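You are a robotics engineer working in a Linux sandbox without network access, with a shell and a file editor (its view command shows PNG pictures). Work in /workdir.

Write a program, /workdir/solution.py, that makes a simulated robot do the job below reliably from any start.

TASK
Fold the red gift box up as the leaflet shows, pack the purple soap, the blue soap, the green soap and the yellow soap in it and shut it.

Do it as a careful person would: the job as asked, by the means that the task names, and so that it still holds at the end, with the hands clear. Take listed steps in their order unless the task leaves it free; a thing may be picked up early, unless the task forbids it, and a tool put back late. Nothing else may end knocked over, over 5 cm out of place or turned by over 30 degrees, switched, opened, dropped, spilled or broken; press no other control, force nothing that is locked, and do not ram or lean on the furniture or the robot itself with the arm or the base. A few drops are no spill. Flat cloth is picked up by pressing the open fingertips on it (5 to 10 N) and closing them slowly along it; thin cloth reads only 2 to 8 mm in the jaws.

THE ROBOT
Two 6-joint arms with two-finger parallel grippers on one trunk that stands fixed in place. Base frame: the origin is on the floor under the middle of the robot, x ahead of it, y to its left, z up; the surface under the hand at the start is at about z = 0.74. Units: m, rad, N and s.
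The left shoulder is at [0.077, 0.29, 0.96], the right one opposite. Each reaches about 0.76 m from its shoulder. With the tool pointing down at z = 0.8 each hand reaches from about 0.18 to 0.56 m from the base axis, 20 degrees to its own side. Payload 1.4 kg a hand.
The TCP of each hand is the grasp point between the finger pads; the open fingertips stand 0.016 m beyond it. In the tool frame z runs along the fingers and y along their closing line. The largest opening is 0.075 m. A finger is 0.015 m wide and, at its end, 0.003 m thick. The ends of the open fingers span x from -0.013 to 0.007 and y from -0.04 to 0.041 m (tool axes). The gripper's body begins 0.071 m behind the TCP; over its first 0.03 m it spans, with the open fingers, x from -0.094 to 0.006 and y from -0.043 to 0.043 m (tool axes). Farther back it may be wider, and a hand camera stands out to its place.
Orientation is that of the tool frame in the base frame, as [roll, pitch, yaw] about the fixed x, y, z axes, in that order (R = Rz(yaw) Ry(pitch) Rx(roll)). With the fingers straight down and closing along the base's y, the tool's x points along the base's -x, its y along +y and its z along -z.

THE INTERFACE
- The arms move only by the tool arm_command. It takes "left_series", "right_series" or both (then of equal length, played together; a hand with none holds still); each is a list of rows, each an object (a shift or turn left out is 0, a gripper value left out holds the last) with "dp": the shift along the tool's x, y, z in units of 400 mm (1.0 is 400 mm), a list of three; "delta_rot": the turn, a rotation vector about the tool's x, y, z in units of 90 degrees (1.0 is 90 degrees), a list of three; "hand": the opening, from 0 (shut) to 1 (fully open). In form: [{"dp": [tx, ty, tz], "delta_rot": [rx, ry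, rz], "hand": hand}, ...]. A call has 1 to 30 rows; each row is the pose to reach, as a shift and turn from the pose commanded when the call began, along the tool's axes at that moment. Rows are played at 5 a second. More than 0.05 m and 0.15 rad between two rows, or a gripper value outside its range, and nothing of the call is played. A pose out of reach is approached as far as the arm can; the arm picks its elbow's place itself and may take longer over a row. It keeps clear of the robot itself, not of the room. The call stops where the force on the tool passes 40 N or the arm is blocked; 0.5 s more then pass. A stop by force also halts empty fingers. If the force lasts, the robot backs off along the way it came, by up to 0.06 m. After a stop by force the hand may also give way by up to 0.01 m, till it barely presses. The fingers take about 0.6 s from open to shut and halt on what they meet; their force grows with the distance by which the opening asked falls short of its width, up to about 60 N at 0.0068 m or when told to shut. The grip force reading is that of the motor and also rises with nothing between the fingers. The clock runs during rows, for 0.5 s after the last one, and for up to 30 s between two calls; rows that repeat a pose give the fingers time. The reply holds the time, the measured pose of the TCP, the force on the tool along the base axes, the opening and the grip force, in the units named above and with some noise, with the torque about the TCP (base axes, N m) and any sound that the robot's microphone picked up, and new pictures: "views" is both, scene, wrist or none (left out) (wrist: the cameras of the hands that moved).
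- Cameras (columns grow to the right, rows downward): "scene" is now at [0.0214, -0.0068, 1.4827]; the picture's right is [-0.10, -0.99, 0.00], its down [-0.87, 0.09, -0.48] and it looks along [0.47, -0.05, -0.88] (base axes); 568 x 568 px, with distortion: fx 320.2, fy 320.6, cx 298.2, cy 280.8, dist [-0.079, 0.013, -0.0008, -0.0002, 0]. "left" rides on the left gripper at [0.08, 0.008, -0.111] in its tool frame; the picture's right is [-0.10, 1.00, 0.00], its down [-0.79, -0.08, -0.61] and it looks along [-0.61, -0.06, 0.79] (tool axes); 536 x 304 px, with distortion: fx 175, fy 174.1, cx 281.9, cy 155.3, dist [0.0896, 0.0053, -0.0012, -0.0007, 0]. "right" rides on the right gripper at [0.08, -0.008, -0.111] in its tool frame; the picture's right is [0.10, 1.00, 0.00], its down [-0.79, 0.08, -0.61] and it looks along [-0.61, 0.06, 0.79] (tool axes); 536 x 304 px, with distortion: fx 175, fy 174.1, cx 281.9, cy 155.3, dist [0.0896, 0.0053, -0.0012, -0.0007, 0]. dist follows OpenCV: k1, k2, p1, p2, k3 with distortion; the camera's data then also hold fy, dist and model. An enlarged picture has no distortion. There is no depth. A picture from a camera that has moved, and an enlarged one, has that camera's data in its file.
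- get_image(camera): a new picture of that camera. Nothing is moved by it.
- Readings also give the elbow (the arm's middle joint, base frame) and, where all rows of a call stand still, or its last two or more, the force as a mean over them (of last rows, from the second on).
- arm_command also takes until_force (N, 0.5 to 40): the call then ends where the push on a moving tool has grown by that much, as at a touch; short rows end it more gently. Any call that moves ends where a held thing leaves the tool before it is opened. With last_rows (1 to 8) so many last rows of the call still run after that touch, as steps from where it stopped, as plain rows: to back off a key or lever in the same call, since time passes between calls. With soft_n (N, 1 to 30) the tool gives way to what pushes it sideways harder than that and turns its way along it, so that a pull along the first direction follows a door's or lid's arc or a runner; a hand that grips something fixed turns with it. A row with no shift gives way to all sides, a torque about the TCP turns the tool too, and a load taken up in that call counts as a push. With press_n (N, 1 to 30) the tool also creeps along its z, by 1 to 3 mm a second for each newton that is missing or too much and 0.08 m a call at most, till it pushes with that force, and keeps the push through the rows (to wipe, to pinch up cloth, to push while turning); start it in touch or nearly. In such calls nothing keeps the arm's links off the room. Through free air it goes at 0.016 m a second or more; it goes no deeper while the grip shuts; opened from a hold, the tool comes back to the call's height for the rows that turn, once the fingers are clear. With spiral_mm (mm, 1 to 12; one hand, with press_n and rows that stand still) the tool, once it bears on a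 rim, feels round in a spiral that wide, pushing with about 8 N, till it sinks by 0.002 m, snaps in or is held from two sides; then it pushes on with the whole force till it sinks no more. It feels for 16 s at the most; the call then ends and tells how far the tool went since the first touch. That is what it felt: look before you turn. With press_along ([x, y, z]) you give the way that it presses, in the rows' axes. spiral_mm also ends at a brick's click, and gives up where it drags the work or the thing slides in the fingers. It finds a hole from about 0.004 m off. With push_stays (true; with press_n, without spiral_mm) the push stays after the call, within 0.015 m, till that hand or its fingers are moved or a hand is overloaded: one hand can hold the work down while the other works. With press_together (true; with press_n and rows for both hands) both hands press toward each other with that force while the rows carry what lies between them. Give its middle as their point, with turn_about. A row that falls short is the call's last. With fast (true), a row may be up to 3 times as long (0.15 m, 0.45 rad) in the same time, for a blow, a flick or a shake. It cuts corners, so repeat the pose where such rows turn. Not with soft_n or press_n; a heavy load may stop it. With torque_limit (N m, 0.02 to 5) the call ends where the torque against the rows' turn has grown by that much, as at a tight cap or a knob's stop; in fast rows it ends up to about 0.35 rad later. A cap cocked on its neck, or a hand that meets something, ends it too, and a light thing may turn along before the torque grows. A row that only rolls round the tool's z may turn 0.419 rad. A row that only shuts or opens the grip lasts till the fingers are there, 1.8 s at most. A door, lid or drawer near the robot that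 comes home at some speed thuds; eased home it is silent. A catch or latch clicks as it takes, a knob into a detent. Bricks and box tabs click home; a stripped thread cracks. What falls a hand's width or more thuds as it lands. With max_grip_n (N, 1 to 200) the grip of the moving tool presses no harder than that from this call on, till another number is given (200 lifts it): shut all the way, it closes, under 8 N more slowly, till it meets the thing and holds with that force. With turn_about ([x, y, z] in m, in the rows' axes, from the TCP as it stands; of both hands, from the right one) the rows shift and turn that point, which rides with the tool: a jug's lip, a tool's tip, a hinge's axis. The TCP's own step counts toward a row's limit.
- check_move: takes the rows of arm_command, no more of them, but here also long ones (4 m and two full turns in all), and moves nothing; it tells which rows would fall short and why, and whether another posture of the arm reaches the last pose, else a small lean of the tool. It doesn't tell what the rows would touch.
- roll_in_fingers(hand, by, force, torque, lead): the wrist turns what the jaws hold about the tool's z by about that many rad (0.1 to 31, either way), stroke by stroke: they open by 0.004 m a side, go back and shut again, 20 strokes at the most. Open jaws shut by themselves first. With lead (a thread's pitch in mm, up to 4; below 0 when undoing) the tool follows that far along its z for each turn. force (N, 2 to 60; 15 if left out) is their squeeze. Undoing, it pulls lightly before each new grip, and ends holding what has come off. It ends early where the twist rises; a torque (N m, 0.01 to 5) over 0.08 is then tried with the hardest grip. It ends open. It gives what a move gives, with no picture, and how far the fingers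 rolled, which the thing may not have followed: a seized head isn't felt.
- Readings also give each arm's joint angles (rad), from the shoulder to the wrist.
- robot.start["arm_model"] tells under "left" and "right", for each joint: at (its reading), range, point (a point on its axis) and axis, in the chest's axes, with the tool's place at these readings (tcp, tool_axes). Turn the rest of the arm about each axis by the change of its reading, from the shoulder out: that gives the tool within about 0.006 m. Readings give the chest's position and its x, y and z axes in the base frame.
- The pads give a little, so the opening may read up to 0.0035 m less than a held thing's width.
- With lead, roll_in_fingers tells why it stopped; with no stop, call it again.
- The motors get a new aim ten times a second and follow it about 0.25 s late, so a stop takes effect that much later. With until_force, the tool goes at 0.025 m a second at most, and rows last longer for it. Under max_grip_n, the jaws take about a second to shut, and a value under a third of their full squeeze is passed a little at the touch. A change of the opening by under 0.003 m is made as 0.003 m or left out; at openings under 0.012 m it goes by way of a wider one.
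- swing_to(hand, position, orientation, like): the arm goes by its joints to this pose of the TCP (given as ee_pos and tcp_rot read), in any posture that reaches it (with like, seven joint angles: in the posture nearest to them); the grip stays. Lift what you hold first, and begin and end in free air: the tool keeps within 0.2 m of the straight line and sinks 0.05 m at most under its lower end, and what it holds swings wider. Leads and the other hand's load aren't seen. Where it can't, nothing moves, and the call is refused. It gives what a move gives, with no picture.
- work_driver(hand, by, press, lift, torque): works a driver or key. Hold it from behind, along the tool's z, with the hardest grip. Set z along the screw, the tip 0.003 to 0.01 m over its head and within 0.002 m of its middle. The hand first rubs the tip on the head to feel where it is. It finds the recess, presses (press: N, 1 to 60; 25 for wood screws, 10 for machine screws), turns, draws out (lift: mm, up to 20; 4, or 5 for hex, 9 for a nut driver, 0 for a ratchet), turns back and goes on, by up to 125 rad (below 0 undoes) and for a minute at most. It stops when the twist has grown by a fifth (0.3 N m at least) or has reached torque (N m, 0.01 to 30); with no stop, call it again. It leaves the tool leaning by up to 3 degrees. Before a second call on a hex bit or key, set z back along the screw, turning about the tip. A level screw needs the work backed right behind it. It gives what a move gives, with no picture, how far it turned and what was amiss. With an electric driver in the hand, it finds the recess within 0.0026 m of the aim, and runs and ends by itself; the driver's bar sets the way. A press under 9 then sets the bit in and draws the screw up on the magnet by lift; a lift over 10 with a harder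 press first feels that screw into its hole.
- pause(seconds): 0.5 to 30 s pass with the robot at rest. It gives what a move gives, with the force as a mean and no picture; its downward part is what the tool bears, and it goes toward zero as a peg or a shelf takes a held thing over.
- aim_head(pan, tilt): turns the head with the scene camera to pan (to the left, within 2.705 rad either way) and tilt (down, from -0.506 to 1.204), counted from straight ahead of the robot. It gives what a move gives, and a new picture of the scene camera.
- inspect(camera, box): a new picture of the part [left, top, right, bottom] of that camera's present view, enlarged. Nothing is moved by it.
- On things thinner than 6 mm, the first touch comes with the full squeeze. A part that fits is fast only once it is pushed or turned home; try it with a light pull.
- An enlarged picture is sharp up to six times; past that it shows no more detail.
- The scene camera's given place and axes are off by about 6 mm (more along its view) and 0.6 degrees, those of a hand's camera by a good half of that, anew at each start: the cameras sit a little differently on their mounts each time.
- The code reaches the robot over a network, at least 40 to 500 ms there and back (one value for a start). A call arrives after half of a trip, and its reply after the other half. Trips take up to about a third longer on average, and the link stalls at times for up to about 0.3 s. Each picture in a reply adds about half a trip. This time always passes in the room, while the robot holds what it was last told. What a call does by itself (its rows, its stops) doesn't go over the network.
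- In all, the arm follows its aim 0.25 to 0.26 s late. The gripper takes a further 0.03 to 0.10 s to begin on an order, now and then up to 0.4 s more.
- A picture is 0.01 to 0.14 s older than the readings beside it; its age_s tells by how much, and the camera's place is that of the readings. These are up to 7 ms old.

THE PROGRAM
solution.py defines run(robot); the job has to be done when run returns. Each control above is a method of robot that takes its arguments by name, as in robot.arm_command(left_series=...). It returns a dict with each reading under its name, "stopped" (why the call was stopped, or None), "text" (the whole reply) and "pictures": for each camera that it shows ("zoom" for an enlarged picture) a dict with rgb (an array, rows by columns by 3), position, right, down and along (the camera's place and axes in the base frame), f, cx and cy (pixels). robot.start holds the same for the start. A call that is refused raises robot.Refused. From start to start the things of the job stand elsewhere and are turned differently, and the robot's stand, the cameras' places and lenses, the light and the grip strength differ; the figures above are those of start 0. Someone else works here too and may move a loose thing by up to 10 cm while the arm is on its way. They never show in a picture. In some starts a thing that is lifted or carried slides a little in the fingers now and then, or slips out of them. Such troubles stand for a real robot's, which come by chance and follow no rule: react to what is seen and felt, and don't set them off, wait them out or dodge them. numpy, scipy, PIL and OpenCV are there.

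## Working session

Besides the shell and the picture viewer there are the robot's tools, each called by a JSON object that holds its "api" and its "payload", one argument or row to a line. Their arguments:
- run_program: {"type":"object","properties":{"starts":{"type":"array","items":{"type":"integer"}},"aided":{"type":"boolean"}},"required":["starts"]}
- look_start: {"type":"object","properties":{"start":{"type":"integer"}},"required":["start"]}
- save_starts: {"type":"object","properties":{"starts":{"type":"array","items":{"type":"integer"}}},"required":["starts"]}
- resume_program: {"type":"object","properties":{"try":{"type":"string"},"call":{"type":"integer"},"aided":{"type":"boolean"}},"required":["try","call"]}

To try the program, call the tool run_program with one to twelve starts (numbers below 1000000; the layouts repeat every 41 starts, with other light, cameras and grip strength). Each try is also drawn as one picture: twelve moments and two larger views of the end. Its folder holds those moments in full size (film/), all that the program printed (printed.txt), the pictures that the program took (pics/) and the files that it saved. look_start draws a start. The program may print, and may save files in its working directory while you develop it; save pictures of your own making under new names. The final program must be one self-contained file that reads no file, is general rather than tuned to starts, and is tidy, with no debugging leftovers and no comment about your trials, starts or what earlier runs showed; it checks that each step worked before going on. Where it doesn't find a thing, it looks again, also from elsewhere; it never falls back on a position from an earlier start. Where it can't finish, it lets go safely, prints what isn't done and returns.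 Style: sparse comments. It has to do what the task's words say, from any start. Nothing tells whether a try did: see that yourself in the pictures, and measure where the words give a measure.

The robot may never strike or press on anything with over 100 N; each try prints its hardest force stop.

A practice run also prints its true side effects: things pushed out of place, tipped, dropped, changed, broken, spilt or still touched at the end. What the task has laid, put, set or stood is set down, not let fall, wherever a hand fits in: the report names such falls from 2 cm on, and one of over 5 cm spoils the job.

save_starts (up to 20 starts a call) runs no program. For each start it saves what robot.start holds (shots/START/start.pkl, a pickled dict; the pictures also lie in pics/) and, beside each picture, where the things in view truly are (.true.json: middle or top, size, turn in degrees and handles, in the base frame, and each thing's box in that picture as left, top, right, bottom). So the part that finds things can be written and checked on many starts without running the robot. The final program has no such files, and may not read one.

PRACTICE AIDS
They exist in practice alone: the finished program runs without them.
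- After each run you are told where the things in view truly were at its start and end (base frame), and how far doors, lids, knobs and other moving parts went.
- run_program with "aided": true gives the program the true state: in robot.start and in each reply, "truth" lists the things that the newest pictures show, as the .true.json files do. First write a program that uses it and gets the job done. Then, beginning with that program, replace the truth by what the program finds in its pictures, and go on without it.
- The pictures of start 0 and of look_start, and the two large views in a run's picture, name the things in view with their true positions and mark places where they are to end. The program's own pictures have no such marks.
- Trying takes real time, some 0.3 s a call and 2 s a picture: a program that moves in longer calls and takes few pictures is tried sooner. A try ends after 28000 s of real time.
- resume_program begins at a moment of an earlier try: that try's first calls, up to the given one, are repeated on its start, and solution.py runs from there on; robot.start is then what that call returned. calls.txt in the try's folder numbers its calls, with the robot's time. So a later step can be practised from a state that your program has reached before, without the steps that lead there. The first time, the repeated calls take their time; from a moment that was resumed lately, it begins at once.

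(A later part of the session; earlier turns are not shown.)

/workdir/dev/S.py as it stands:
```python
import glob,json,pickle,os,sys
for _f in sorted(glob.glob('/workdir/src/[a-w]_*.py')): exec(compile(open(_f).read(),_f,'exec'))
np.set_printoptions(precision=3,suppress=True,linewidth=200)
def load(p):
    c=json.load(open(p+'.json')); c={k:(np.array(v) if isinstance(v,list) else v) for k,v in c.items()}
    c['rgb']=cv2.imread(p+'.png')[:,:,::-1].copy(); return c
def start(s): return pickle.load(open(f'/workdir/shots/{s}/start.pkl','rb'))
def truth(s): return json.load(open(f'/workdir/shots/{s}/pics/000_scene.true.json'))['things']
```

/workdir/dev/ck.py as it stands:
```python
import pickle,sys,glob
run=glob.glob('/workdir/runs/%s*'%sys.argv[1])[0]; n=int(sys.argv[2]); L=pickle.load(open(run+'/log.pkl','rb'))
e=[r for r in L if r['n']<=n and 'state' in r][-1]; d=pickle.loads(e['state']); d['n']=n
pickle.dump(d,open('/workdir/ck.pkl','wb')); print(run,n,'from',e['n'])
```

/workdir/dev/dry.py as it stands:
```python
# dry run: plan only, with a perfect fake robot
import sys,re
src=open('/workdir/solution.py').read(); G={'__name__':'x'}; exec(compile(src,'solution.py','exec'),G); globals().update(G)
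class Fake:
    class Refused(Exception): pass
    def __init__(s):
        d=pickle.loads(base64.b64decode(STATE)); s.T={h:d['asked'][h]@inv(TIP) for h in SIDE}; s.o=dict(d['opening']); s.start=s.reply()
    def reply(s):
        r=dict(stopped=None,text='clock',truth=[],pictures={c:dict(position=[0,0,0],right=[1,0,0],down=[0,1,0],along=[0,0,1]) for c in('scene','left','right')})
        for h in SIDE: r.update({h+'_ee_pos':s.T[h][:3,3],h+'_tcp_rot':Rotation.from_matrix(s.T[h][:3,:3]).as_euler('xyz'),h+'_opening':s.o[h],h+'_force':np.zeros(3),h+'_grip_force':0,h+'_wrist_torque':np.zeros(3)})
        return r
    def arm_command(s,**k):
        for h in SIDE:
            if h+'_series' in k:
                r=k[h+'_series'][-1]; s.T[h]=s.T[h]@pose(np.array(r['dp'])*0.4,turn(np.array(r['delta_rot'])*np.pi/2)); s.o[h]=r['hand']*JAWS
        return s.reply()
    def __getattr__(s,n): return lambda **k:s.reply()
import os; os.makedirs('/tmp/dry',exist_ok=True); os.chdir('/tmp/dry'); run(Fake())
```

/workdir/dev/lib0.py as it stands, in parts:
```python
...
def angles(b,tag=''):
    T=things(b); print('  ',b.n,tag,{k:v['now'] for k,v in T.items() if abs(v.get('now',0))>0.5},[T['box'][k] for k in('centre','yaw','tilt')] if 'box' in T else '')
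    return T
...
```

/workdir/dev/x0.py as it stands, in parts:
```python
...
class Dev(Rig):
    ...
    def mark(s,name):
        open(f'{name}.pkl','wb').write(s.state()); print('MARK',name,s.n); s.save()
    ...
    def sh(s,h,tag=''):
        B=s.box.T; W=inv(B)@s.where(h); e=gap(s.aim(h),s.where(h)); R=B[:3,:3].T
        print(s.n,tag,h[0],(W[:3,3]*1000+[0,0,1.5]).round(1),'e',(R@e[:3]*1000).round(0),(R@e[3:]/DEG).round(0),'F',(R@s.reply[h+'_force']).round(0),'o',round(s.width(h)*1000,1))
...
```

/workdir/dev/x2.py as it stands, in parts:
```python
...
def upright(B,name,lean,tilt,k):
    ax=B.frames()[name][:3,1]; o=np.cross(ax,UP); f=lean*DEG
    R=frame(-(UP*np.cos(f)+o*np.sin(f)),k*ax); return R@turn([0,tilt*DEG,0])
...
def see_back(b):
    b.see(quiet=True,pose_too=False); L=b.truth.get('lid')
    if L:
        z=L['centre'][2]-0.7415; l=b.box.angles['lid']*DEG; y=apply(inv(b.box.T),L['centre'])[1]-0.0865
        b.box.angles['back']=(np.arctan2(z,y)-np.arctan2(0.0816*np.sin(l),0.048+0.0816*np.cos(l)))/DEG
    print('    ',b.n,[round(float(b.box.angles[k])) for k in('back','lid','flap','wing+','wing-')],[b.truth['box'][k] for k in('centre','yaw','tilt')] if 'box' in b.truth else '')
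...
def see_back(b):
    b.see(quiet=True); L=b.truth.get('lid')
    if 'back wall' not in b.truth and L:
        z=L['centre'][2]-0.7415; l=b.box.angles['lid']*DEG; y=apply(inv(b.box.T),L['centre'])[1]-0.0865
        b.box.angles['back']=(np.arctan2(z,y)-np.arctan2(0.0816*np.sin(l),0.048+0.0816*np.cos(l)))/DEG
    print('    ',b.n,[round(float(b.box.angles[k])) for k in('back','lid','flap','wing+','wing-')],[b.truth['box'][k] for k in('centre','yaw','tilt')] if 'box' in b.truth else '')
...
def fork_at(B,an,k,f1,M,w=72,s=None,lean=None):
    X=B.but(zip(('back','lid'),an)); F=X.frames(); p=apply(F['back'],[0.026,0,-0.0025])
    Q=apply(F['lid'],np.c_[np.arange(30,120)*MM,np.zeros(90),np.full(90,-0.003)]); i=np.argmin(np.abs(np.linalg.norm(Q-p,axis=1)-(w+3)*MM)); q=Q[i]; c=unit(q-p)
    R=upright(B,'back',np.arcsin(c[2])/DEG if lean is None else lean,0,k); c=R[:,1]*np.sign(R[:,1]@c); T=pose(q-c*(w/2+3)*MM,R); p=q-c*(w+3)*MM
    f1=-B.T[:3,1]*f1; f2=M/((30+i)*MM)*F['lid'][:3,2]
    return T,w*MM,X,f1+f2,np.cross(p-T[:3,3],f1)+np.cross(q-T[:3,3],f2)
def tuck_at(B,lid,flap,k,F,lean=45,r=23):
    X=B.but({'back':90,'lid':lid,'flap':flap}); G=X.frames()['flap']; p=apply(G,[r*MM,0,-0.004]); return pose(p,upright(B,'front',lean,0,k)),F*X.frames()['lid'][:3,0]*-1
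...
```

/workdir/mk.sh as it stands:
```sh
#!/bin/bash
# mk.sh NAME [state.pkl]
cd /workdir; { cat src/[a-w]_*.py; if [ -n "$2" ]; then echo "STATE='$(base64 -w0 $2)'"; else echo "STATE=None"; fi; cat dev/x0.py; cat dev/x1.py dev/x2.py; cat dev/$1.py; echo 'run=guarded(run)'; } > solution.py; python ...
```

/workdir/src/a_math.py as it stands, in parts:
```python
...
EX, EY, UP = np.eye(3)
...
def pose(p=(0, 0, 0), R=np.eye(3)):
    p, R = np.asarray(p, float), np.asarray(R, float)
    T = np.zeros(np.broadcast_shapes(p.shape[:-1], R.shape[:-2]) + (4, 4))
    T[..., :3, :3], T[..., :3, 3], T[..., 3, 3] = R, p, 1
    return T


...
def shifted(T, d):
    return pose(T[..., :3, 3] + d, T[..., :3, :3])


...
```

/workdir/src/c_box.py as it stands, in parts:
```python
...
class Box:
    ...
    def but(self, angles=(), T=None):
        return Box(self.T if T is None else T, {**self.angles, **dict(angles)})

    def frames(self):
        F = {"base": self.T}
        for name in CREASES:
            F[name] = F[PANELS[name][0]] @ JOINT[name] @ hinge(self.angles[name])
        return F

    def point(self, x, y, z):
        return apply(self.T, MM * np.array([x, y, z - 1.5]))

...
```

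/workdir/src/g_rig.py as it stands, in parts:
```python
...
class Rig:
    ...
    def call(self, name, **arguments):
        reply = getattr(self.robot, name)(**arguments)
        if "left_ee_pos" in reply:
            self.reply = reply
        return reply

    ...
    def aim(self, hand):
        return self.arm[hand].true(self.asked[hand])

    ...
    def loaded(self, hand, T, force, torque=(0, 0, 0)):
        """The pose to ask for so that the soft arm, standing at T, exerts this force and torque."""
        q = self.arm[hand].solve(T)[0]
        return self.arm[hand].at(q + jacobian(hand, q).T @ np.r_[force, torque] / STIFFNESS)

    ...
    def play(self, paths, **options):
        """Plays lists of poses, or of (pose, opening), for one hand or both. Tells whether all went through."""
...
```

{"api": "resume_program", "payload": {
  "try": "065_start26",
  "call": 515,
  "aided": true
}}

```text
start 26: the program ran to its end; ended at 984 s after 40 calls; force stops 0; side effects: gift box lid is still touched; picture: runs/066_start26/film.png
truly, at the start (base frame, m): red gift box middle [0.345, 0.168, 0.741], turned 169.0 degrees; soap middle [0.288, 0.456, 0.75], turned -57.0 degrees; red gift box inside top [0.345, 0.166, 0.743], turned 169.0 degrees; soap middle [0.395, 0.471, 0.75], turned 144.0 degrees; soap middle [0.395, 0.575, 0.75], turned -58.0 degrees; soap middle [0.527, 0.494, 0.75], turned -169.0 degrees; red gift box back wall middle [0.325, 0.059, 0.741], turned to -0.0 degrees (shut 90.0, open 0.0); red gift box lid middle [0.305, -0.045, 0.741], turned to 0.0 degrees (shut 90.0, open 0.0); red gift box right back ear middle [0.211, 0.081, 0.741], turned to 0.0 degrees (shut 90.0, open 0.0); red gift box right lid wing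 middle [0.201, -0.028, 0.741], turned to 0.0 degrees (shut 90.0, open 0.0); red gift box left lid wing middle [0.408, -0.068, 0.741], turned to 0.0 degrees (shut 90.0, open 0.0); red gift box lid flap middle [0.286, -0.144, 0.741], turned to 0.0 degrees (shut 90.0, open 0.0); red gift box right side middle [0.231, 0.189, 0.741], turned to 0.0 degrees (shut 90.0, open 0.0); red gift box left back ear middle [0.438, 0.038, 0.741], turned to 0.0 degrees (shut 90.0, open 0.0); red gift box left side middle [0.459, 0.146, 0.741], turned to 0.0 degrees (shut 90.0, open 0.0); red gift box front wall middle [0.366, 0.276, 0.741], turned to -0.0 degrees (shut 90.0, open 0.0)
truly, at the end (base frame, m): red gift box middle [0.348, 0.063, 0.741], turned 174.0 degrees; soap middle [0.288, 0.456, 0.75], turned -57.0 degrees; red gift box inside top [0.348, 0.062, 0.743], turned 174.0 degrees; soap middle [0.395, 0.471, 0.75], turned 144.0 degrees; soap middle [0.395, 0.575, 0.75], turned -58.0 degrees; red gift box wall top middle [0.357, 0.146, 0.79], turned to 80.6 degrees (shut 90.0, open 0.0); red gift box inner wall middle [0.357, 0.142, 0.767], turned to 98.4 degrees (shut 90.0, open 0.0); red gift box front wall middle [0.357, 0.15, 0.766], turned to 89.5 degrees (shut 90.0, open 0.0); red gift box lid middle [0.337, -0.038, 0.859], turned to 49.8 degrees (shut 90.0, open 0.0); red gift box lid flap middle [0.341, -0.004, 0.942], turned to 70.6 degrees (shut 90.0, open 0.0); red gift box right lid wing middle [0.254, -0.01, 0.859], turned to 94.0 degrees (shut 90.0, open 0.0); red gift box left lid wing middle [0.424, -0.028, 0.859], turned to 97.1 degrees (shut 90.0, open 0.0); red gift box right side middle [0.257, 0.073, 0.766], turned to 88.7 degrees (shut 90.0, open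 0.0); red gift box left side middle [0.44, 0.053, 0.766], turned to 88.7 degrees (shut 90.0, open 0.0); red gift box back wall middle [0.337, -0.038, 0.76], turned to 50.8 degrees (shut 90.0, open 0.0); red gift box right back ear middle [0.274, -0.014, 0.766], turned to 86.0 degrees (shut 90.0, open 0.0)
truly, parts that move: red gift box back wall turns from 90 (shut) to 0 (open) degrees: -0 at the start, -0 to 90.5 on the way, 50.8 at the end; red gift box lid turns from 90 (shut) to 0 (open) degrees: 0 at the start, 0 to 75.8 on the way, 49.8 at the end; red gift box right back ear turns from 90 (shut) to 0 (open) degrees: 0 at the start, 0 to 90.2 on the way, 86 at the end; red gift box right lid wing turns from 90 (shut) to 0 (open) degrees: 0 at the start, 0 to 94.6 on the way, 94 at the end; red gift box left lid wing turns from 90 (shut) to 0 (open) degrees: 0 at the start, 0 to 97.8 on the way, 97.1 at the end; red gift box lid flap turns from 90 (shut) to 0 (open) degrees: 0 at the start, 0 to 107.8 on the way, 70.6 at the end; red gift box right side turns from 90 (shut) to 0 (open) degrees: 0 at the start, 0 to 88.7 on the way, 88.7 at the end; red gift box left back ear turns from 90 (shut) to 0 (open) degrees: 0 at the start, 0 to 90.1 on the way, 86 at the end
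     517 [40, 44, 77, 95, 98] [[0.343, 0.025, 0.741], 174.0, 0]
MARK ready 517
522 0 r [  2.4 132.6  37.2] e [3. 0. 0.] [ 0. -0.  0.] F [-2.  1. -3.] o 72.1
     523 [54, 49, 77, 95, 98] [[0.343, 0.028, 0.741], 174.0, 0]
524 2 r [  1.1 114.3  39.3] e [2. 1. 1.] [-0. -0.  0.] F [1. 2. 1.] o 72.1
     525 [69, 58, 77, 95, 98] [[0.343, 0.027, 0.741], 174.0, 0]
526 4 r [ 0.5 89.3 43.9] e [2. 0. 0.] [0. 0. 0.] F [ 0.  1. -2.] o 72.1
     527 [82, 60, 77, 95, 98] [[0.343, 0.027, 0.741], 174.0, 0]
528 6 r [ 1.1 69.1 54.9] e [ 2.  1. -0.] [ 0. -0.  0.] F [-0.  1. -1.] o 72.1
     529 [82, 63, 77, 95, 98] [[0.343, 0.027, 0.741], 174.0, 0]
530 8 r [-0.2 66.1 53.1] e [1. 1. 1.] [-0. -0.  0.] F [-1.  2. -2.] o 72.2
     531 [84, 66, 77, 95, 98] [[0.344, 0.027, 0.741], 174.0, 0]
532 10 r [-0.5 64.6 50.2] e [1. 0. 0.] [-0. -0.  0.] F [ 1.  1. -1.] o 72.1
     533 [84, 70, 77, 95, 98] [[0.344, 0.027, 0.741], 174.0, 0]
MARK ajar 533
     535 [84, 70, 77, 94, 98] [[0.343, 0.027, 0.741], 174.0, 0]
536 (66, 77.0) l [ -0.1 -76.8 102.4] e [ 0. -1.  2.] [-0.  0.  0.] F [-3.  0. -1.] o 0.0
     537 [84, 70, 77, 94, 98] [[0.343, 0.027, 0.741], 174.0, 0]
538 (66, 93.5) l [  0.2 -69.2  99.2] e [ 0. -2.  1.] [-0.  0.  0.] F [ 4. -1.  1.] o 0.0
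     539 [84, 68, 92, 94, 98] [[0.345, 0.031, 0.742], 175.0, 0]
540 (67, 110) l [  1.3 -57.2  95.9] e [ 1. -3.  1.] [-1. -0. -0.] F [ 1. -1.  1.] o 0.0
     541 [82, 62, 108, 94, 98] [[0.348, 0.043, 0.741], 175.0, 0]
542 (72, 110) l [  3.  -46.6  81.9] e [ 1. -2.  0.] [-1.  0. -0.] F [-2. -1. -0.] o 0.0
     543 [82, 61, 97, 94, 98] [[0.35, 0.051, 0.741], 174.0, 0]
544 (77, 108) l [  5.6 -39.4  69.9] e [ 1. -1.  0.] [-0.  0. -0.] F [-0. -0.  1.] o 0.0
     545 [82, 62, 101, 94, 98] [[0.351, 0.057, 0.741], 174.0, 0]
546 (81, 105) l [  6.1 -36.6  57.4] e [ 1. -3. -1.] [-1. -0. -0.] F [ 2. -1.  1.] o 0.0
     547 [83, 65, 102, 94, 97] [[0.351, 0.057, 0.741], 174.0, 0]
     549 [85, 76, 76, 94, 97] [[0.348, 0.047, 0.741], 174.0, 0]
MARK tucked 549
     551 [90, 74, 70, 94, 97] [[0.348, 0.047, 0.741], 174.0, 0]
     553 [51, 50, 71, 94, 97] [[0.348, 0.063, 0.741], 174.0, 0]
     555 [51, 50, 71, 94, 97] [[0.348, 0.063, 0.741], 174.0, 0]
```

```bash
cd /workdir && cat >> dev/x2.py <<'E'
def tuck(b,ko):
    h='right'; o='left'; k=-1; B=b.box.but(); Y=B.T[:3,1]; f0=B.angles['flap']; A=lambda lid,f,M:(lambda s:b.loaded(h,s[0],s[3],s[4]))(fork_at(B,(90,lid),k,f,M))
    for lid,flap,F in((68,f0,0.5),(68,(f0+110)/2,1.5),(69,110,2.5),(73,110,2.5),(77,108,2.5),(81,105,2.5)):
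        T,f=tuck_at(B,lid,flap,ko,F); b.play({o:[b.loaded(o,T,f-UP*(lid>70))],h:[A(lid-2,F+1.5,0.15)]}); b.sh(o,(lid,flap)); b.sh(h); see_back(b)
    b.play({o:[shifted(T,-0.004*Y+0.003*UP),shifted(T,-0.03*Y+0.01*UP)],h:[A(81,2,0.25),A(81,1,0.25)]}); see_back(b); b.mark('tucked')
    b.play({h:[A(85,0,0.3),A(90,0,0.4),A(90,0,0.5),A(90,0,0.5)]}); see_back(b)
    T=fork_at(B,(90,90),k,0,0)[0]; b.play({h:[T,shifted(T,0.01*Y+0.01*UP),shifted(T,0.02*Y+0.05*UP),shifted(T,0.04*Y+0.1*UP)]}); see_back(b); b.call('pause',seconds=20); see_back(b)
E
cat > dev/p20.py <<'E'
def run(robot):
    b=Dev(robot); see_back(b); tuck(b,np.sign(b.aim('left')[:3,0]@b.box.frames()['front'][:3,1]))
E
python dev/ck.py 066 535 && ./mk.sh p20 ck.pkl && python dev/dry.py 2>&1 | grep -v "^     " | cut -c1-160 | head -3
```

```text
/workdir/runs/066_start26 535 from 535
537 (68, 77.0) l [  0.1 -80.8  94.4] e [ 0. -0. -0.] [-0.  0. -0.] F [0. 0. 0.] o 0.0
537  r [-1.4 60.4 51. ] e [ 0. -0.  0.] [-0. -0. -0.] F [0. 0. 0.] o 72.0
539 (68, 93.5) l [  0.1 -74.4  90.9] e [ 0. -0.  0.] [-0.  0. -0.] F [0. 0. 0.] o 0.0
```

{"api": "resume_program", "payload": {
  "try": "066_start26",
  "call": 535,
  "aided": true
}}

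```text
start 26: the program ran to its end; ended at 985 s after 21 calls; force stops 0; side effects: gift box lid is still touched; picture: runs/067_start26/film.png
truly, at the start (base frame, m): red gift box middle [0.345, 0.168, 0.741], turned 169.0 degrees; soap middle [0.288, 0.456, 0.75], turned -57.0 degrees; red gift box inside top [0.345, 0.166, 0.743], turned 169.0 degrees; soap middle [0.395, 0.471, 0.75], turned 144.0 degrees; soap middle [0.395, 0.575, 0.75], turned -58.0 degrees; soap middle [0.527, 0.494, 0.75], turned -169.0 degrees; red gift box back wall middle [0.325, 0.059, 0.741], turned to -0.0 degrees (shut 90.0, open 0.0); red gift box lid middle [0.305, -0.045, 0.741], turned to 0.0 degrees (shut 90.0, open 0.0); red gift box right back ear middle [0.211, 0.081, 0.741], turned to 0.0 degrees (shut 90.0, open 0.0); red gift box right lid wing middle [0.201, -0.028, 0.741], turned to 0.0 degrees (shut 90.0, open 0.0); red gift box left lid wing middle [0.408, -0.068, 0.741], turned to 0.0 degrees (shut 90.0, open 0.0); red gift box lid flap middle [0.286, -0.144, 0.741], turned to 0.0 degrees (shut 90.0, open 0.0); red gift box right side middle [0.231, 0.189, 0.741], turned to 0.0 degrees (shut 90.0, open 0.0); red gift box left back ear middle [0.438, 0.038, 0.741], turned to 0.0 degrees (shut 90.0, open 0.0); red gift box left side middle [0.459, 0.146, 0.741], turned to 0.0 degrees (shut 90.0, open 0.0); red gift box front wall middle [0.366, 0.276, 0.741], turned to -0.0 degrees (shut 90.0, open 0.0)
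truly, at the end (base frame, m): red gift box middle [0.345, 0.051, 0.741], turned 174.0 degrees; soap middle [0.288, 0.456, 0.75], turned -57.0 degrees; red gift box inside top [0.345, 0.05, 0.743], turned 174.0 degrees; soap middle [0.395, 0.471, 0.75], turned 144.0 degrees; soap middle [0.395, 0.575, 0.75], turned -58.0 degrees; red gift box wall top middle [0.353, 0.134, 0.79], turned to 80.6 degrees (shut 90.0, open 0.0); red gift box lid middle [0.335, -0.039, 0.858], turned to 53.9 degrees (shut 90.0, open 0.0); red gift box front wall middle [0.354, 0.138, 0.766], turned to 89.5 degrees (shut 90.0, open 0.0); red gift box inner wall middle [0.353, 0.131, 0.767], turned to 98.4 degrees (shut 90.0, open 0.0); red gift box lid flap middle [0.34, 0.004, 0.939], turned to 61.5 degrees (shut 90.0, open 0.0); red gift box right lid wing middle [0.252, -0.012, 0.855], turned to 94.5 degrees (shut 90.0, open 0.0); red gift box left lid wing middle [0.421, -0.029, 0.855], turned to 97.3 degrees (shut 90.0, open 0.0); red gift box back wall middle [0.334, -0.049, 0.761], turned to 53.5 degrees (shut 90.0, open 0.0); red gift box right side middle [0.253, 0.061, 0.766], turned to 88.7 degrees (shut 90.0, open 0.0); red gift box left side middle [0.436, 0.042, 0.766], turned to 88.7 degrees (shut 90.0, open 0.0); red gift box right back ear middle [0.271, -0.026, 0.766], turned to 86.3 degrees (shut 90.0, open 0.0)
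truly, parts that move: red gift box back wall turns from 90 (shut) to 0 (open) degrees: -0 at the start, -0 to 90.5 on the way, 53.5 at the end; red gift box lid turns from 90 (shut) to 0 (open) degrees: 0 at the start, 0 to 86.7 on the way, 53.9 at the end; red gift box right back ear turns from 90 (shut) to 0 (open) degrees: 0 at the start, 0 to 90.2 on the way, 86.3 at the end; red gift box right lid wing turns from 90 (shut) to 0 (open) degrees: 0 at the start, 0 to 94.6 on the way, 94.5 at the end; red gift box left lid wing turns from 90 (shut) to 0 (open) degrees: 0 at the start, 0 to 97.8 on the way, 97.3 at the end; red gift box lid flap turns from 90 (shut) to 0 (open) degrees: 0 at the start, 0 to 102.6 on the way, 61.5 at the end; red gift box right side turns from 90 (shut) to 0 (open) degrees: 0 at the start, 0 to 88.8 on the way, 88.7 at the end; red gift box left back ear turns from 90 (shut) to 0 (open) degrees: 0 at the start, 0 to 90.1 on the way, 86.3 at the end
     536 [84, 70, 77, 94, 98] [[0.343, 0.027, 0.741], 174.0, 0]
537 (68, 77.0) l [  0.1 -82.1  97.1] e [-0. -1.  3.] [-0.  0.  0.] F [-1. -1.  1.] o 0.0
537  r [-0.5 60.9 51.6] e [1. 1. 1.] [-0. -0. -0.] F [-0.  1.  1.] o 72.1
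     538 [84, 68, 77, 94, 98] [[0.345, 0.032, 0.741], 174.0, 0]
539 (68, 93.5) l [  2.4 -72.3  92. ] e [ 1. -2.  1.] [-0. -0. -0.] F [ 0. -2.  2.] o 0.0
539  r [ 1.  63.9 51.9] e [ 1.  1. -1.] [ 0. -0. -0.] F [-1.  0. -1.] o 72.1
     540 [84, 69, 86, 94, 98] [[0.344, 0.032, 0.741], 174.0, 0]
541 (69, 110) l [  2.3 -65.4  88.2] e [ 1. -2.  2.] [-0. -0. -0.] F [ 3. -1.  1.] o 0.0
541  r [ 0.7 62.2 53.1] e [ 2.  3. -2.] [ 1. -0. -0.] F [ 0.  2. -0.] o 72.2
     542 [84, 68, 101, 94, 98] [[0.345, 0.033, 0.742], 175.0, 0]
543 (73, 110) l [  0.9 -67.1  75.5] e [ 1. -1.  1.] [-0. -0. -0.] F [ 0. -1.  1.] o 0.0
543  r [ 1.1 59.4 52.7] e [ 1.  1. -0.] [0. 0. 0.] F [3. 3. 1.] o 72.1
     544 [84, 70, 102, 94, 98] [[0.346, 0.036, 0.741], 175.0, 0]
545 (77, 108) l [  1.8 -65.6  63.5] e [ 1. -1.  0.] [-0. -0. -0.] F [ 2. -0.  1.] o 0.0
545  r [ 1.2 60.7 52.1] e [1. 1. 1.] [-0. -0.  0.] F [ 2.  2. -0.] o 72.1
     546 [85, 72, 98, 94, 98] [[0.346, 0.036, 0.741], 175.0, 0]
547 (81, 105) l [  1.5 -67.9  52.8] e [ 1. -2.  0.] [-1. -0. -0.] F [-1. -0.  1.] o 0.0
547  r [ 0.9 58.9 50.7] e [1. 1. 2.] [-0. -0.  0.] F [ 2.  1. -1.] o 72.1
     548 [85, 75, 97, 94, 98] [[0.346, 0.037, 0.741], 174.0, 0]
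     550 [86, 81, 72, 94, 97] [[0.345, 0.035, 0.741], 175.0, 0]
MARK tucked 550
     552 [89, 87, 44, 94, 97] [[0.345, 0.035, 0.741], 175.0, 0]
     554 [54, 54, 62, 94, 97] [[0.345, 0.051, 0.741], 174.0, 0]
     556 [54, 54, 62, 94, 97] [[0.345, 0.051, 0.741], 174.0, 0]
```

```bash
cd /workdir
cat >> dev/x2.py <<'E'
def tuck(b,ko):
    h='right'; o='left'; k=-1; B=b.box.but(); Y=B.T[:3,1]; A=lambda lid,f,M:(lambda s:b.loaded(h,s[0],s[3],s[4]))(fork_at(B,(90,lid),k,f,M))
    H=lambda y,z,F=0:b.loaded(o,pose(B.point(0,y,z),upright(B,'front',35,0,ko)),F*Y)
    b.play({o:[H(-110,58),H(-110,56),H(-95,55),H(-85,55,1),H(-76,55,2),H(-76,55,2)],h:[A(66,f,0.15) for f in(0,0,0,1,2,2)]}); b.sh(o,'horn'); b.sh(h); see_back(b)
    for lid,M in((72,0.2),(78,0.25),(84,0.3),(88,0.35)): b.play({h:[A(lid,2,M)]}); b.sh(o,lid); b.sh(h); see_back(b)
    b.play({o:[H(-85,57),H(-110,65)],h:[A(88,1,0.35),A(88,1,0.35)]}); see_back(b); b.mark('tucked')
    b.play({h:[A(90,0,0.4),A(90,0,0.5),A(90,0,0.6)]}); see_back(b)
    T=fork_at(B,(90,90),k,0,0)[0]; b.play({h:[T,shifted(T,0.01*Y+0.01*UP),shifted(T,0.02*Y+0.05*UP),shifted(T,0.04*Y+0.1*UP)]}); see_back(b); b.call('pause',seconds=20); see_back(b)
E
./mk.sh p20 ck.pkl && python dev/dry.py 2>&1 | grep -v "^     " | cut -c1-160 | head -1
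```

```text
537 horn l [ -0.1 -71.9  57.6] e [-0.  0.  0.] [-0.  0. -0.] F [0. 0. 0.] o 0.0
```

{"api": "resume_program", "payload": {
  "try": "066_start26",
  "call": 535,
  "aided": true
}}

```text
start 26: the program ran to its end; ended at 984 s after 19 calls; force stops 0; side effects: none; picture: runs/068_start26/film.png
truly, at the start (base frame, m): red gift box middle [0.345, 0.168, 0.741], turned 169.0 degrees; soap middle [0.288, 0.456, 0.75], turned -57.0 degrees; red gift box inside top [0.345, 0.166, 0.743], turned 169.0 degrees; soap middle [0.395, 0.471, 0.75], turned 144.0 degrees; soap middle [0.395, 0.575, 0.75], turned -58.0 degrees; soap middle [0.527, 0.494, 0.75], turned -169.0 degrees; red gift box back wall middle [0.325, 0.059, 0.741], turned to -0.0 degrees (shut 90.0, open 0.0); red gift box lid middle [0.305, -0.045, 0.741], turned to 0.0 degrees (shut 90.0, open 0.0); red gift box right back ear middle [0.211, 0.081, 0.741], turned to 0.0 degrees (shut 90.0, open 0.0); red gift box right lid wing middle [0.201, -0.028, 0.741], turned to 0.0 degrees (shut 90.0, open 0.0); red gift box left lid wing middle [0.408, -0.068, 0.741], turned to 0.0 degrees (shut 90.0, open 0.0); red gift box lid flap middle [0.286, -0.144, 0.741], turned to 0.0 degrees (shut 90.0, open 0.0); red gift box right side middle [0.231, 0.189, 0.741], turned to 0.0 degrees (shut 90.0, open 0.0); red gift box left back ear middle [0.438, 0.038, 0.741], turned to 0.0 degrees (shut 90.0, open 0.0); red gift box left side middle [0.459, 0.146, 0.741], turned to 0.0 degrees (shut 90.0, open 0.0); red gift box front wall middle [0.366, 0.276, 0.741], turned to -0.0 degrees (shut 90.0, open 0.0)
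truly, at the end (base frame, m): red gift box middle [0.344, 0.032, 0.741], turned 174.0 degrees; soap middle [0.288, 0.456, 0.75], turned -57.0 degrees; red gift box inside top [0.344, 0.03, 0.743], turned 174.0 degrees; soap middle [0.395, 0.471, 0.75], turned 144.0 degrees; soap middle [0.395, 0.575, 0.75], turned -58.0 degrees; red gift box wall top middle [0.353, 0.115, 0.79], turned to 80.6 degrees (shut 90.0, open 0.0); red gift box front wall middle [0.353, 0.118, 0.766], turned to 89.5 degrees (shut 90.0, open 0.0); red gift box inner wall middle [0.352, 0.111, 0.767], turned to 98.5 degrees (shut 90.0, open 0.0); red gift box lid flap middle [0.352, 0.107, 0.764], turned to 85.4 degrees (shut 90.0, open 0.0); red gift box right front ear middle [0.291, 0.122, 0.766], turned to 89.6 degrees (shut 90.0, open 0.0); red gift box lid middle [0.343, 0.025, 0.787], turned to 94.4 degrees (shut 90.0, open 0.0); red gift box back wall middle [0.334, -0.055, 0.766], turned to 87.5 degrees (shut 90.0, open 0.0); red gift box right back ear middle [0.27, -0.044, 0.766], turned to 89.7 degrees (shut 90.0, open 0.0); red gift box right lid wing middle [0.258, 0.037, 0.768], turned to 94.5 degrees (shut 90.0, open 0.0); red gift box right side middle [0.253, 0.042, 0.766], turned to 89.6 degrees (shut 90.0, open 0.0); red gift box left side middle [0.435, 0.022, 0.766], turned to 89.6 degrees (shut 90.0, open 0.0)
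truly, parts that move: red gift box back wall turns from 90 (shut) to 0 (open) degrees: -0 at the start, -0 to 90.5 on the way, 87.5 at the end; red gift box lid turns from 90 (shut) to 0 (open) degrees: 0 at the start, 0 to 94.4 on the way, 94.4 at the end; red gift box right back ear turns from 90 (shut) to 0 (open) degrees: 0 at the start, 0 to 90 on the way, 89.7 at the end; red gift box right lid wing turns from 90 (shut) to 0 (open) degrees: 0 at the start, 0 to 94.5 on the way, 94.5 at the end; red gift box left lid wing turns from 90 (shut) to 0 (open) degrees: 0 at the start, 0 to 0 on the way, 0 at the end; red gift box lid flap turns from 90 (shut) to 0 (open) degrees: 0 at the start, 0 to 120.8 on the way, 85.4 at the end; red gift box right side turns from 90 (shut) to 0 (open) degrees: 0 at the start, 0 to 89.6 on the way, 89.6 at the end; red gift box left back ear turns from 90 (shut) to 0 (open) degrees: 0 at the start, 0 to 0 on the way, 0 at the end
     536 [84, 70, 77, 94, 98] [[0.343, 0.027, 0.741], 174.0, 0]
537 horn l [ -0.  -72.2  57.3] e [ 0. -0. -0.] [-0.  0. -0.] F [ 1. -0.  0.] o 0.0
537  r [-1.5 60.4 51.6] e [-0.  0.  1.] [-0.  0. -0.] F [1. 1. 1.] o 72.1
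     538 [84, 69, 77, 94, 98] [[0.345, 0.032, 0.741], 174.0, 0]
539 72 l [  1.2 -69.2  56.1] e [-0. -2. -2.] [-1.  0. -0.] F [ 1. -2. -1.] o 0.0
539  r [ 0.8 59.  53. ] e [ 1. -4.  5.] [-2. -0.  0.] F [2. 3. 5.] o 72.2
     540 [84, 68, 85, 94, 98] [[0.346, 0.04, 0.741], 174.0, 0]
541 78 l [  0.9 -63.7  54.5] e [-1. -4. -3.] [-2.  0. -0.] F [-0. -1. -2.] o 0.0
541  r [ 0.6 63.4 51.7] e [ 0. -7.  8.] [-3. -0.  1.] F [2. 5. 8.] o 72.2
     542 [88, 67, 95, 94, 98] [[0.346, 0.04, 0.741], 174.0, 0]
543 84 l [  0.4 -65.6  52.8] e [-1. -6. -5.] [-2.  1. -0.] F [-0. -2. -2.] o 0.0
543  r [ 1.3 57.2 53.4] e [  1. -12.  14.] [-5. -1.  0.] F [ 0.  6. 11.] o 72.2
     544 [90, 65, 104, 94, 98] [[0.347, 0.046, 0.741], 174.0, 0]
545 88 l [  0.9 -60.3  52.2] e [-1. -7. -5.] [-3.  1. -0.] F [ 1. -2. -2.] o 0.0
545  r [ 0.9 61.  50.5] e [  0. -15.  14.] [-5. -1.  0.] F [1. 2. 9.] o 72.2
     546 [86, 77, 121, 94, 98] [[0.348, 0.049, 0.741], 174.0, 0]
     548 [87, 87, 90, 94, 98] [[0.346, 0.038, 0.741], 174.0, 0]
MARK tucked 548
     550 [88, 94, 86, 94, 98] [[0.344, 0.032, 0.741], 174.0, 0]
     552 [88, 94, 85, 94, 98] [[0.344, 0.032, 0.741], 174.0, 0]
     554 [88, 94, 85, 94, 98] [[0.344, 0.032, 0.741], 174.0, 0]
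```

```bash
cd /workdir
python dev/lay.py all; sed -n 1,12p dev/lay.py | cut -c1-220; cat src/e_camera.py src/f_see.py
```

```text
exec(open('/workdir/dev/S.py').read())
def draw(s,ax=None,boxes=(),S=400):
    im=np.full((S,int(S*1.4),3),255,np.uint8); px=lambda P:np.int32(np.c_[(0.7-np.array(P)[:,1])*S,(0.95-np.array(P)[:,0])*S])
    L=LAY[s%41]; E=L['edge']
    cv2.fillPoly(im,[px(apply(E,[[0,-1,0],[0,1,0],[0.53,1,0],[0.53,-1,0]]))],(170,210,235))
    for B,c in [(Box(L['T']),(60,60,220))]+[(B,(0,150,0)) for B in boxes]:
        for n,F in B.frames().items(): cv2.polylines(im,[px(apply(F,OUTLINE[n]))],True,c)
    sq=np.array([[1,1,0],[1,-1,0],[-1,-1,0],[-1,1,0]])
    for T in L['soaps']: cv2.fillPoly(im,[px(apply(T,sq*SOAP/2))],(160,60,60))
    if L['leaflet'] is not None: cv2.polylines(im,[px(apply(L['leaflet'],sq*[0.091,0.21,0]))],True,(0,0,0))
    cv2.polylines(im,[px(sq*[0.114,0.41,0]+[0.054,0,0])],True,(90,90,90))
    for y in(-.3,.3): cv2.circle(im,tuple(px([[0.06,y]])[0]),int(0.49*S),(200,200,200))
def camera_pose(picture):
    R = Rotation.from_matrix(np.c_[picture["right"], picture["down"], picture["along"]]).as_matrix()
    return pose(picture["position"], R)


class View:
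    """A picture with the pose that its camera is believed to have."""

    def __init__(self, picture, T, white=None):
        self.T = T
        self.f = np.array([picture["f"], picture.get("fy", picture["f"])])
        self.centre = np.array([picture["cx"], picture["cy"]])
        self.dist = np.zeros(5) if picture.get("dist") is None else np.array(picture["dist"], float)
        self.rgb = cv2.GaussianBlur(picture["rgb"].astype(np.float32), (0, 0), 0.7) + 4
        self.size = np.array(self.rgb.shape[1::-1])
        self.white = self.neutral() if white is None else white
        self.rgb /= self.white

    def neutral(self):
        """The colour of the walls and the floor, which are grey."""
        pixels = self.rgb[::4, ::4].reshape(-1, 3)
        pixels = pixels[(pixels.sum(1) > np.percentile(pixels.sum(1), 50)) & (pixels.max(1) < 254)]
        tint = np.log(pixels / pixels[:, 1:2])
        middle = np.median(tint, 0)
        return np.exp(np.median(tint[np.abs(tint - middle).max(1) < 0.08], 0)).astype(np.float32)

    def project(self, P, T=None):
        T = self.T if T is None else T
        local = (np.asarray(P, float) - T[:3, 3]) @ T[:3, :3]
        x, y = np.moveaxis(local[..., :2] / np.maximum(local[..., 2:], 1e-3), -1, 0)
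        k1, k2, p1, p2, k3 = self.dist
        r2 = np.minimum(x * x + y * y, 4)
        s = 1 + r2 * (k1 + r2 * (k2 + r2 * k3))
        return np.stack([x * s + 2 * p1 * x * y + p2 * (r2 + 2 * x * x),
                         y * s + p1 * (r2 + 2 * y * y) + 2 * p2 * x * y], -1) * self.f + self.centre

    def on_plane(self, pixels, z):
        xy = (np.asarray(pixels, float).reshape(-1, 1, 2) - self.centre) / self.f
        xy = cv2.undistortPoints(xy, np.eye(3), self.dist)[:, 0]
        rays = np.c_[xy, np.ones(len(xy))] @ self.T[:3, :3].T
        return self.T[:3, 3] + rays * ((z - self.T[2, 3]) / np.minimum(rays[:, 2:], -1e-3))

    def inside(self, pixels, border=2):
        return ((pixels > border) & (pixels < self.size - 1 - border)).all(-1)

    def sample(self, pixels):
        where = [pixels[..., 1], pixels[..., 0]]
        return np.stack([map_coordinates(self.rgb[..., i], where, order=1, mode="nearest") for i in range(3)], -1)


def tints(rgb):
    return np.log(rgb[..., 0] / rgb[..., 1]), np.log(rgb[..., 1] / rgb[..., 2])


def is_red(rgb):
    warm, yellow = tints(rgb)
    return (warm > 0.5) & (yellow > -0.2) & (yellow < 0.4)


def is_wood(rgb):
    warm, yellow = tints(rgb)
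    return (np.abs(warm - 0.15) < 0.11) & (np.abs(yellow - 0.25) < 0.12) & (rgb[..., 1] > 35)


def rim_points(step=0.005):
    """Points along the panels' outlines with their outward directions, in each panel's own axes."""
    panel, points, outward = [], [], []
    for i, name in enumerate(PANELS):
        for a, b in zip(OUTLINE[name], np.roll(OUTLINE[name], -1, 0)):
            n = int(np.linalg.norm(b - a) / step)
            for t in (np.arange(n) + 0.5) / n if n > 1 else ():
                panel.append(i)
                points.append(a + (b - a) * t)
                outward.append(np.cross(unit(b - a), UP))
    return np.array(panel), np.array(points), np.array(outward)


RIM_PANEL, RIM_POINTS, RIM_OUT = rim_points()


def first_hit(F, eye, P):
    """Which panel each ray from the eye through P meets first (-1: none), and at what part of the way."""
    hit, part = np.full(len(P), -1), np.full(len(P), 9.0)
    for i, name in enumerate(PANELS):
        R, origin = F[i, :3, :3], F[i, :3, 3]
        e, d = (eye - origin) @ R, (P - eye) @ R
        middle, half = EXTENT[name][0][:3, 3], EXTENT[name][1]
        d = np.where(np.abs(d) < 1e-9, 1e-9, d)
        a, b = (middle - half - e) / d, (middle + half - e) / d
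        t, end = np.minimum(a, b).max(1), np.maximum(a, b).min(1)
        met = (t < end) & (t > 0) & (t < part)
        if name[:4] in ("wing", "flap", "inne") or "ear" in name:
            for k in np.flatnonzero(met):
                at = (e + d[k] * (t[k] + end[k]) / 2)[:2] / MM
                met[k] = cv2.pointPolygonTest(np.float32(OUTLINE[name][:, :2] / MM), at, True) > -0.5
        hit[met], part[met] = i, t[met]
    return hit, part


def hidden(eye, P, balls):
    """Whether the robot is in the way from the eye to each point."""
    ray = P - eye
    length = np.linalg.norm(ray, axis=1)
    ray = ray / length[:, None]
    out = np.zeros(len(P), bool)
    if balls is not None:
        centres = balls[:, :3] - eye
        along = np.clip(ray @ centres.T, 0.03, length[:, None])
        miss = dot(centres, centres) - 2 * along * (ray @ centres.T) + along ** 2
        out = (miss < (balls[:, 3] + 0.005) ** 2).any(1)
    if eye[2] > 1.3:
        out |= (eye + ray * ((0.85 - eye[2]) / ray[:, 2:]))[:, 0] < 0.168
    return out


def stacked(box):
    return np.array(list(box.frames().values()))


def placed(F, panel, local):
    return (F[panel, :3, :3] @ local[..., None])[..., 0] + F[panel, :3, 3]


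def contour(view, T, box, balls):
    """The edges that the camera should see: panel, point, pixel, outward normal and what lies beyond."""
    F, eye = stacked(box), T[:3, 3]
    R = F[RIM_PANEL, :3, :3]
    toward = ((eye - placed(F, RIM_PANEL, RIM_POINTS))[:, None] @ R)[:, 0]
    face = np.sign(toward[:, 2:]) * np.where(dot(toward, RIM_OUT) > 0, -1, 1)[:, None]
    local = RIM_POINTS + face * UP * HALF_CARD
    P = placed(F, RIM_PANEL, local)
    along, out = (R @ np.cross(UP, RIM_OUT)[..., None])[..., 0], (R @ RIM_OUT[..., None])[..., 0]
    aside = unit(np.cross(along, P - eye))
    aside *= np.sign(dot(aside, out + R[..., 2] * face))[:, None]
    pixel = view.project(P, T)
    tangent = view.project(P + MM * along, T) - pixel
    normal = unit(tangent[:, ::-1] * [1, -1] + 1e-9)
    normal *= np.sign(dot(view.project(P + MM * aside, T) - pixel, normal))[:, None]
    keep = view.inside(pixel, 5) & ((P - eye) @ T[:3, 2] > 0.03) & (np.abs(dot(along, unit(P - eye))) < 0.95)
    keep[keep] = ~hidden(eye, P[keep], balls)
    panel, local, P, aside, pixel, normal = (v[keep] for v in (RIM_PANEL, local, P, aside, pixel, normal))
    own, part = first_hit(F, eye, P - 1.2 * MM * aside)
    beyond = first_hit(F, eye, P + 3.5 * MM * aside)[0]
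    keep = (own == panel) & ((beyond < 0) | (np.abs(dot(F[beyond, :3, 2], F[panel, :3, 2])) < 0.9))
    return tuple(v[keep] for v in (panel, local, pixel, normal, beyond))


def match_edges(view, T, box, balls, reach):
    """For each expected edge point the nearby edge in the picture, with a weight."""
    panel, local, pixel, normal, beyond = contour(view, T, box, balls)
    s = np.arange(-reach - 3, reach + 3.1, 0.5)
    rgb = view.sample(pixel[:, None] + s[None, :, None] * normal[:, None])
    warm, shade, s = tints(rgb)[0], np.log(rgb[..., 0]), s[6:-6]
    inner, outer = np.s_[:, 3:-9], np.s_[:, 9:-3]
    outline = (warm[inner] - warm[outer]) * (is_red(rgb[:, 1:-11]) & ~is_red(rgb[:, 11:-1]))
    fold = np.abs(shade[inner] - shade[outer]) * (is_red(rgb[inner]) & is_red(rgb[outer]))
    strength = np.where((beyond < 0)[:, None], outline / 0.2, fold / 0.07)
    j, i = np.argmax(strength * np.exp(-0.5 * (s / reach) ** 2), 1), np.arange(len(panel))
    window = rgb[i[:, None], j[:, None] + np.arange(1, 12)]
    level = np.where((beyond < 0)[:, None], window[..., 1] - 0.4 * window[..., 0], window[..., 0])
    step = level[:, -1:] - level[:, :1]
    share = np.clip((level - level[:, :1]) / np.where(np.abs(step) < 1, 1, step), -0.2, 1.2).mean(1)
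    found = pixel + (s[j] + (0.5 - share) * 5.5)[:, None] * normal
    good = (strength[i, j] > 1) & view.inside(found, 3) & ((beyond >= 0) | (window[:, -1, 1] > window[:, 0, 1]))
    weight = np.where(beyond < 0, 1.0, 0.4)
    return (panel[good], local[good], found[good], normal[good], weight[good]), len(panel)


def fit(views, model, spread, balls, reaches, x=None):
    """Fits model(x), which gives a box and a pose for each view, to the edges in the views.
    Returns x, its uncertainty and the counts of matched and of expected edge points."""
    x = np.zeros(len(spread)) if x is None else x
    for reach in reaches:
        box, poses = model(x)
        matches = [match_edges(view, T, box, balls, reach) for view, T in zip(views, poses)]

        def misfit(x):
            box, poses = model(x)
            F = stacked(box)
            return np.concatenate([
                dot(view.project(placed(F, panel, local), T) - found, normal) * weight
                for view, T, ((panel, local, found, normal, weight), _) in zip(views, poses, matches)])

        for _ in range(3):
            r = misfit(x)
            J = np.array([misfit(x + 0.01 * d) - r for d in np.diag(spread)]).T / 0.01
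            w = 0.3 / (1 + (r / max(reach / 5, 0.6)) ** 2)
            H = J.T @ (J * w[:, None]) + np.eye(len(x))
            x = x - np.linalg.solve(H, J.T @ (r * w) + x / spread) * spread
    return x, np.sqrt(np.diag(np.linalg.inv(H))) * spread, int((np.abs(r) < 1).sum()), sum(n for _, n in matches)


def fit_camera(view, box, balls, loose=1.0):
    """The camera's true pose, found from the box in its picture."""
    spread = loose * np.r_[[0.01] * 3, [0.06] * 3]
    tries = [(0, 0)] if loose < 0.5 else [(0, 0), (0.06, 0), (-0.06, 0), (0, 0.06), (0, -0.06)]

    def model(x):
        return box, [nudged(view.T, x)]

    fits = [fit([view], model, spread, balls, (12, 8, 5, 3, 2), np.r_[0, 0, 0, view.T[:3, :2] @ t]) for t in tries]
    x, doubt, matched, expected = max(fits, key=lambda f: f[2])
    return nudged(view.T, x), doubt, matched, expected


GRID = 0.0025
PLAN = np.stack(np.meshgrid(np.arange(-0.1, 1.0, GRID), np.arange(-0.8, 0.8, GRID), [TABLE], indexing="ij"), -1)[:, :, 0]


def from_above(view, balls):
    """The table's plane as seen from straight above, and where it is in sight."""
    pixels = view.project(PLAN)
    seen = view.inside(pixels) & ((PLAN - view.T[:3, 3]) @ view.T[:3, 2] > 0.3)
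    seen[seen] = ~hidden(view.T[:3, 3], PLAN[seen], balls)
    return view.sample(pixels), seen


def find_edge(view, balls):
    """The table's edge on the robot's side, as a pose whose x axis points onto the table."""
    rgb, seen = from_above(view, balls)
    wood = cv2.medianBlur(np.uint8(is_wood(rgb) & seen), 5).astype(bool)
    warm, yellow = tints(rgb)
    floor = seen & (np.abs(warm) < 0.2) & (yellow < 0.1)
    border = wood & cv2.dilate(np.uint8(floor), np.ones((5, 5))).astype(bool)
    border &= ~cv2.erode(np.uint8(wood), np.ones((3, 3))).astype(bool)
    rim, top = PLAN[border][:, :2], PLAN[wood][::20, :2]
    if len(rim) < 40:
        return None
    best = (0, 0, 0)
    for angle in np.arange(-80, 80, 0.5) * DEG:
        inward = [np.cos(angle), np.sin(angle)]
        depths = rim @ inward
        first = np.percentile(top @ inward, 1)
        for depth in first + np.arange(-0.02, 0.01, 0.002):
            best = max(best, ((np.abs(depths - depth) < 0.003).sum() * (0.03 < depth < 0.55), angle, depth))
    count, angle, depth = best
    if count < 30:
        return None
    inward = np.array([np.cos(angle), np.sin(angle)])
    line = rim[np.abs(rim @ inward - depth) < 0.004]
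    normal = np.linalg.svd(line - line.mean(0))[2][1]
    normal *= np.sign(normal @ inward)
    depth = line.mean(0) @ normal
    return pose(np.r_[normal * depth * 1.02, TABLE], frame(UP, np.r_[normal, 0]))
```

```bash
cd /workdir && sed -n 13,40p dev/lay.py | cut -c1-250; cat dev/S.py; ls -t pics | head -3
```

```text
    cv2.putText(im,str(s),(5,20),0,0.7,(0,0,0),2); return im
if os.path.exists('/workdir/dev/lay.pkl'): LAY=pickle.load(open('/workdir/dev/lay.pkl','rb'))
else:
    LAY={}
    for s in range(41):
        st=start(s); th=truth(s); b=[t for t in th if t['name']=='red gift box']; 
        for f in('left','right'):
            th=th+json.load(open(f'/workdir/shots/{s}/pics/000_{f}.true.json'))['things']
        g=lambda n:{tuple(t['centre']):t for t in th if t['name']==n}.values()
        b=list(g('red gift box'))[0]; T=lying(*b['centre'][:2],b['yaw']*DEG)
        balls=np.concatenate([np.c_[spheres(h,joints(h,Arm(h,st).read(st))[0],0.075),RADII] for h in SIDE])
        c=st['pictures']['scene']; v=View(c,camera_pose(c)); E=find_edge(v,balls); lf=list(g('gift box leaflet'))
        ang=None if E is None else np.arctan2(E[1,0],E[0,0])/DEG
        a=0 if s in(0,6,12,17,19,21,26,29,39) else -45; n=np.array([np.cos(a*DEG),np.sin(a*DEG),0])
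        d=round((np.array(lf[0]['centre'])@n-0.434)/0.05)*0.05 if lf else 0.2 if s in(39,2) else round(E[:3,3]@n/0.05)*0.05
        print(s,ang and round(ang,1),E is not None and round(E[:3,3]@n,3),round(d,2),len(g('soap')),len(lf),lf and lf[0]['yaw'])
        LAY[s]=dict(T=T,edge=pose(n*d+[0,0,TABLE],frame(UP,n)),soaps=[pose(t['centre'],turn([0,0,t['yaw']*DEG])) for t in g('soap')],leaflet=pose(lf[0]['centre'],turn([0,0,(lf[0]['yaw']+90)*DEG])) if lf else pose(n*(d+0.434)+np.cross(UP,n)*(T[:3,3]@n
    pickle.dump(LAY,open('/workdir/dev/lay.pkl','wb'))
if __name__=='__main__' and len(sys.argv)>1 and sys.argv[1]=='all':
    ims=[draw(s,S=260) for s in range(41)]+[draw(0,S=260)*0]
    cv2.imwrite('pics/m.png',np.vstack([np.hstack(ims[i:i+6]) for i in range(0,42,6)]))
import glob,json,pickle,os,sys
for _f in sorted(glob.glob('/workdir/src/[a-w]_*.py')): exec(compile(open(_f).read(),_f,'exec'))
np.set_printoptions(precision=3,suppress=True,linewidth=200)
def load(p):
    c=json.load(open(p+'.json')); c={k:(np.array(v) if isinstance(v,list) else v) for k,v in c.items()}
    c['rgb']=cv2.imread(p+'.png')[:,:,::-1].copy(); return c
def start(s): return pickle.load(open(f'/workdir/shots/{s}/start.pkl','rb'))
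def truth(s): return json.load(open(f'/workdir/shots/{s}/pics/000_scene.true.json'))['things']
m.png
```

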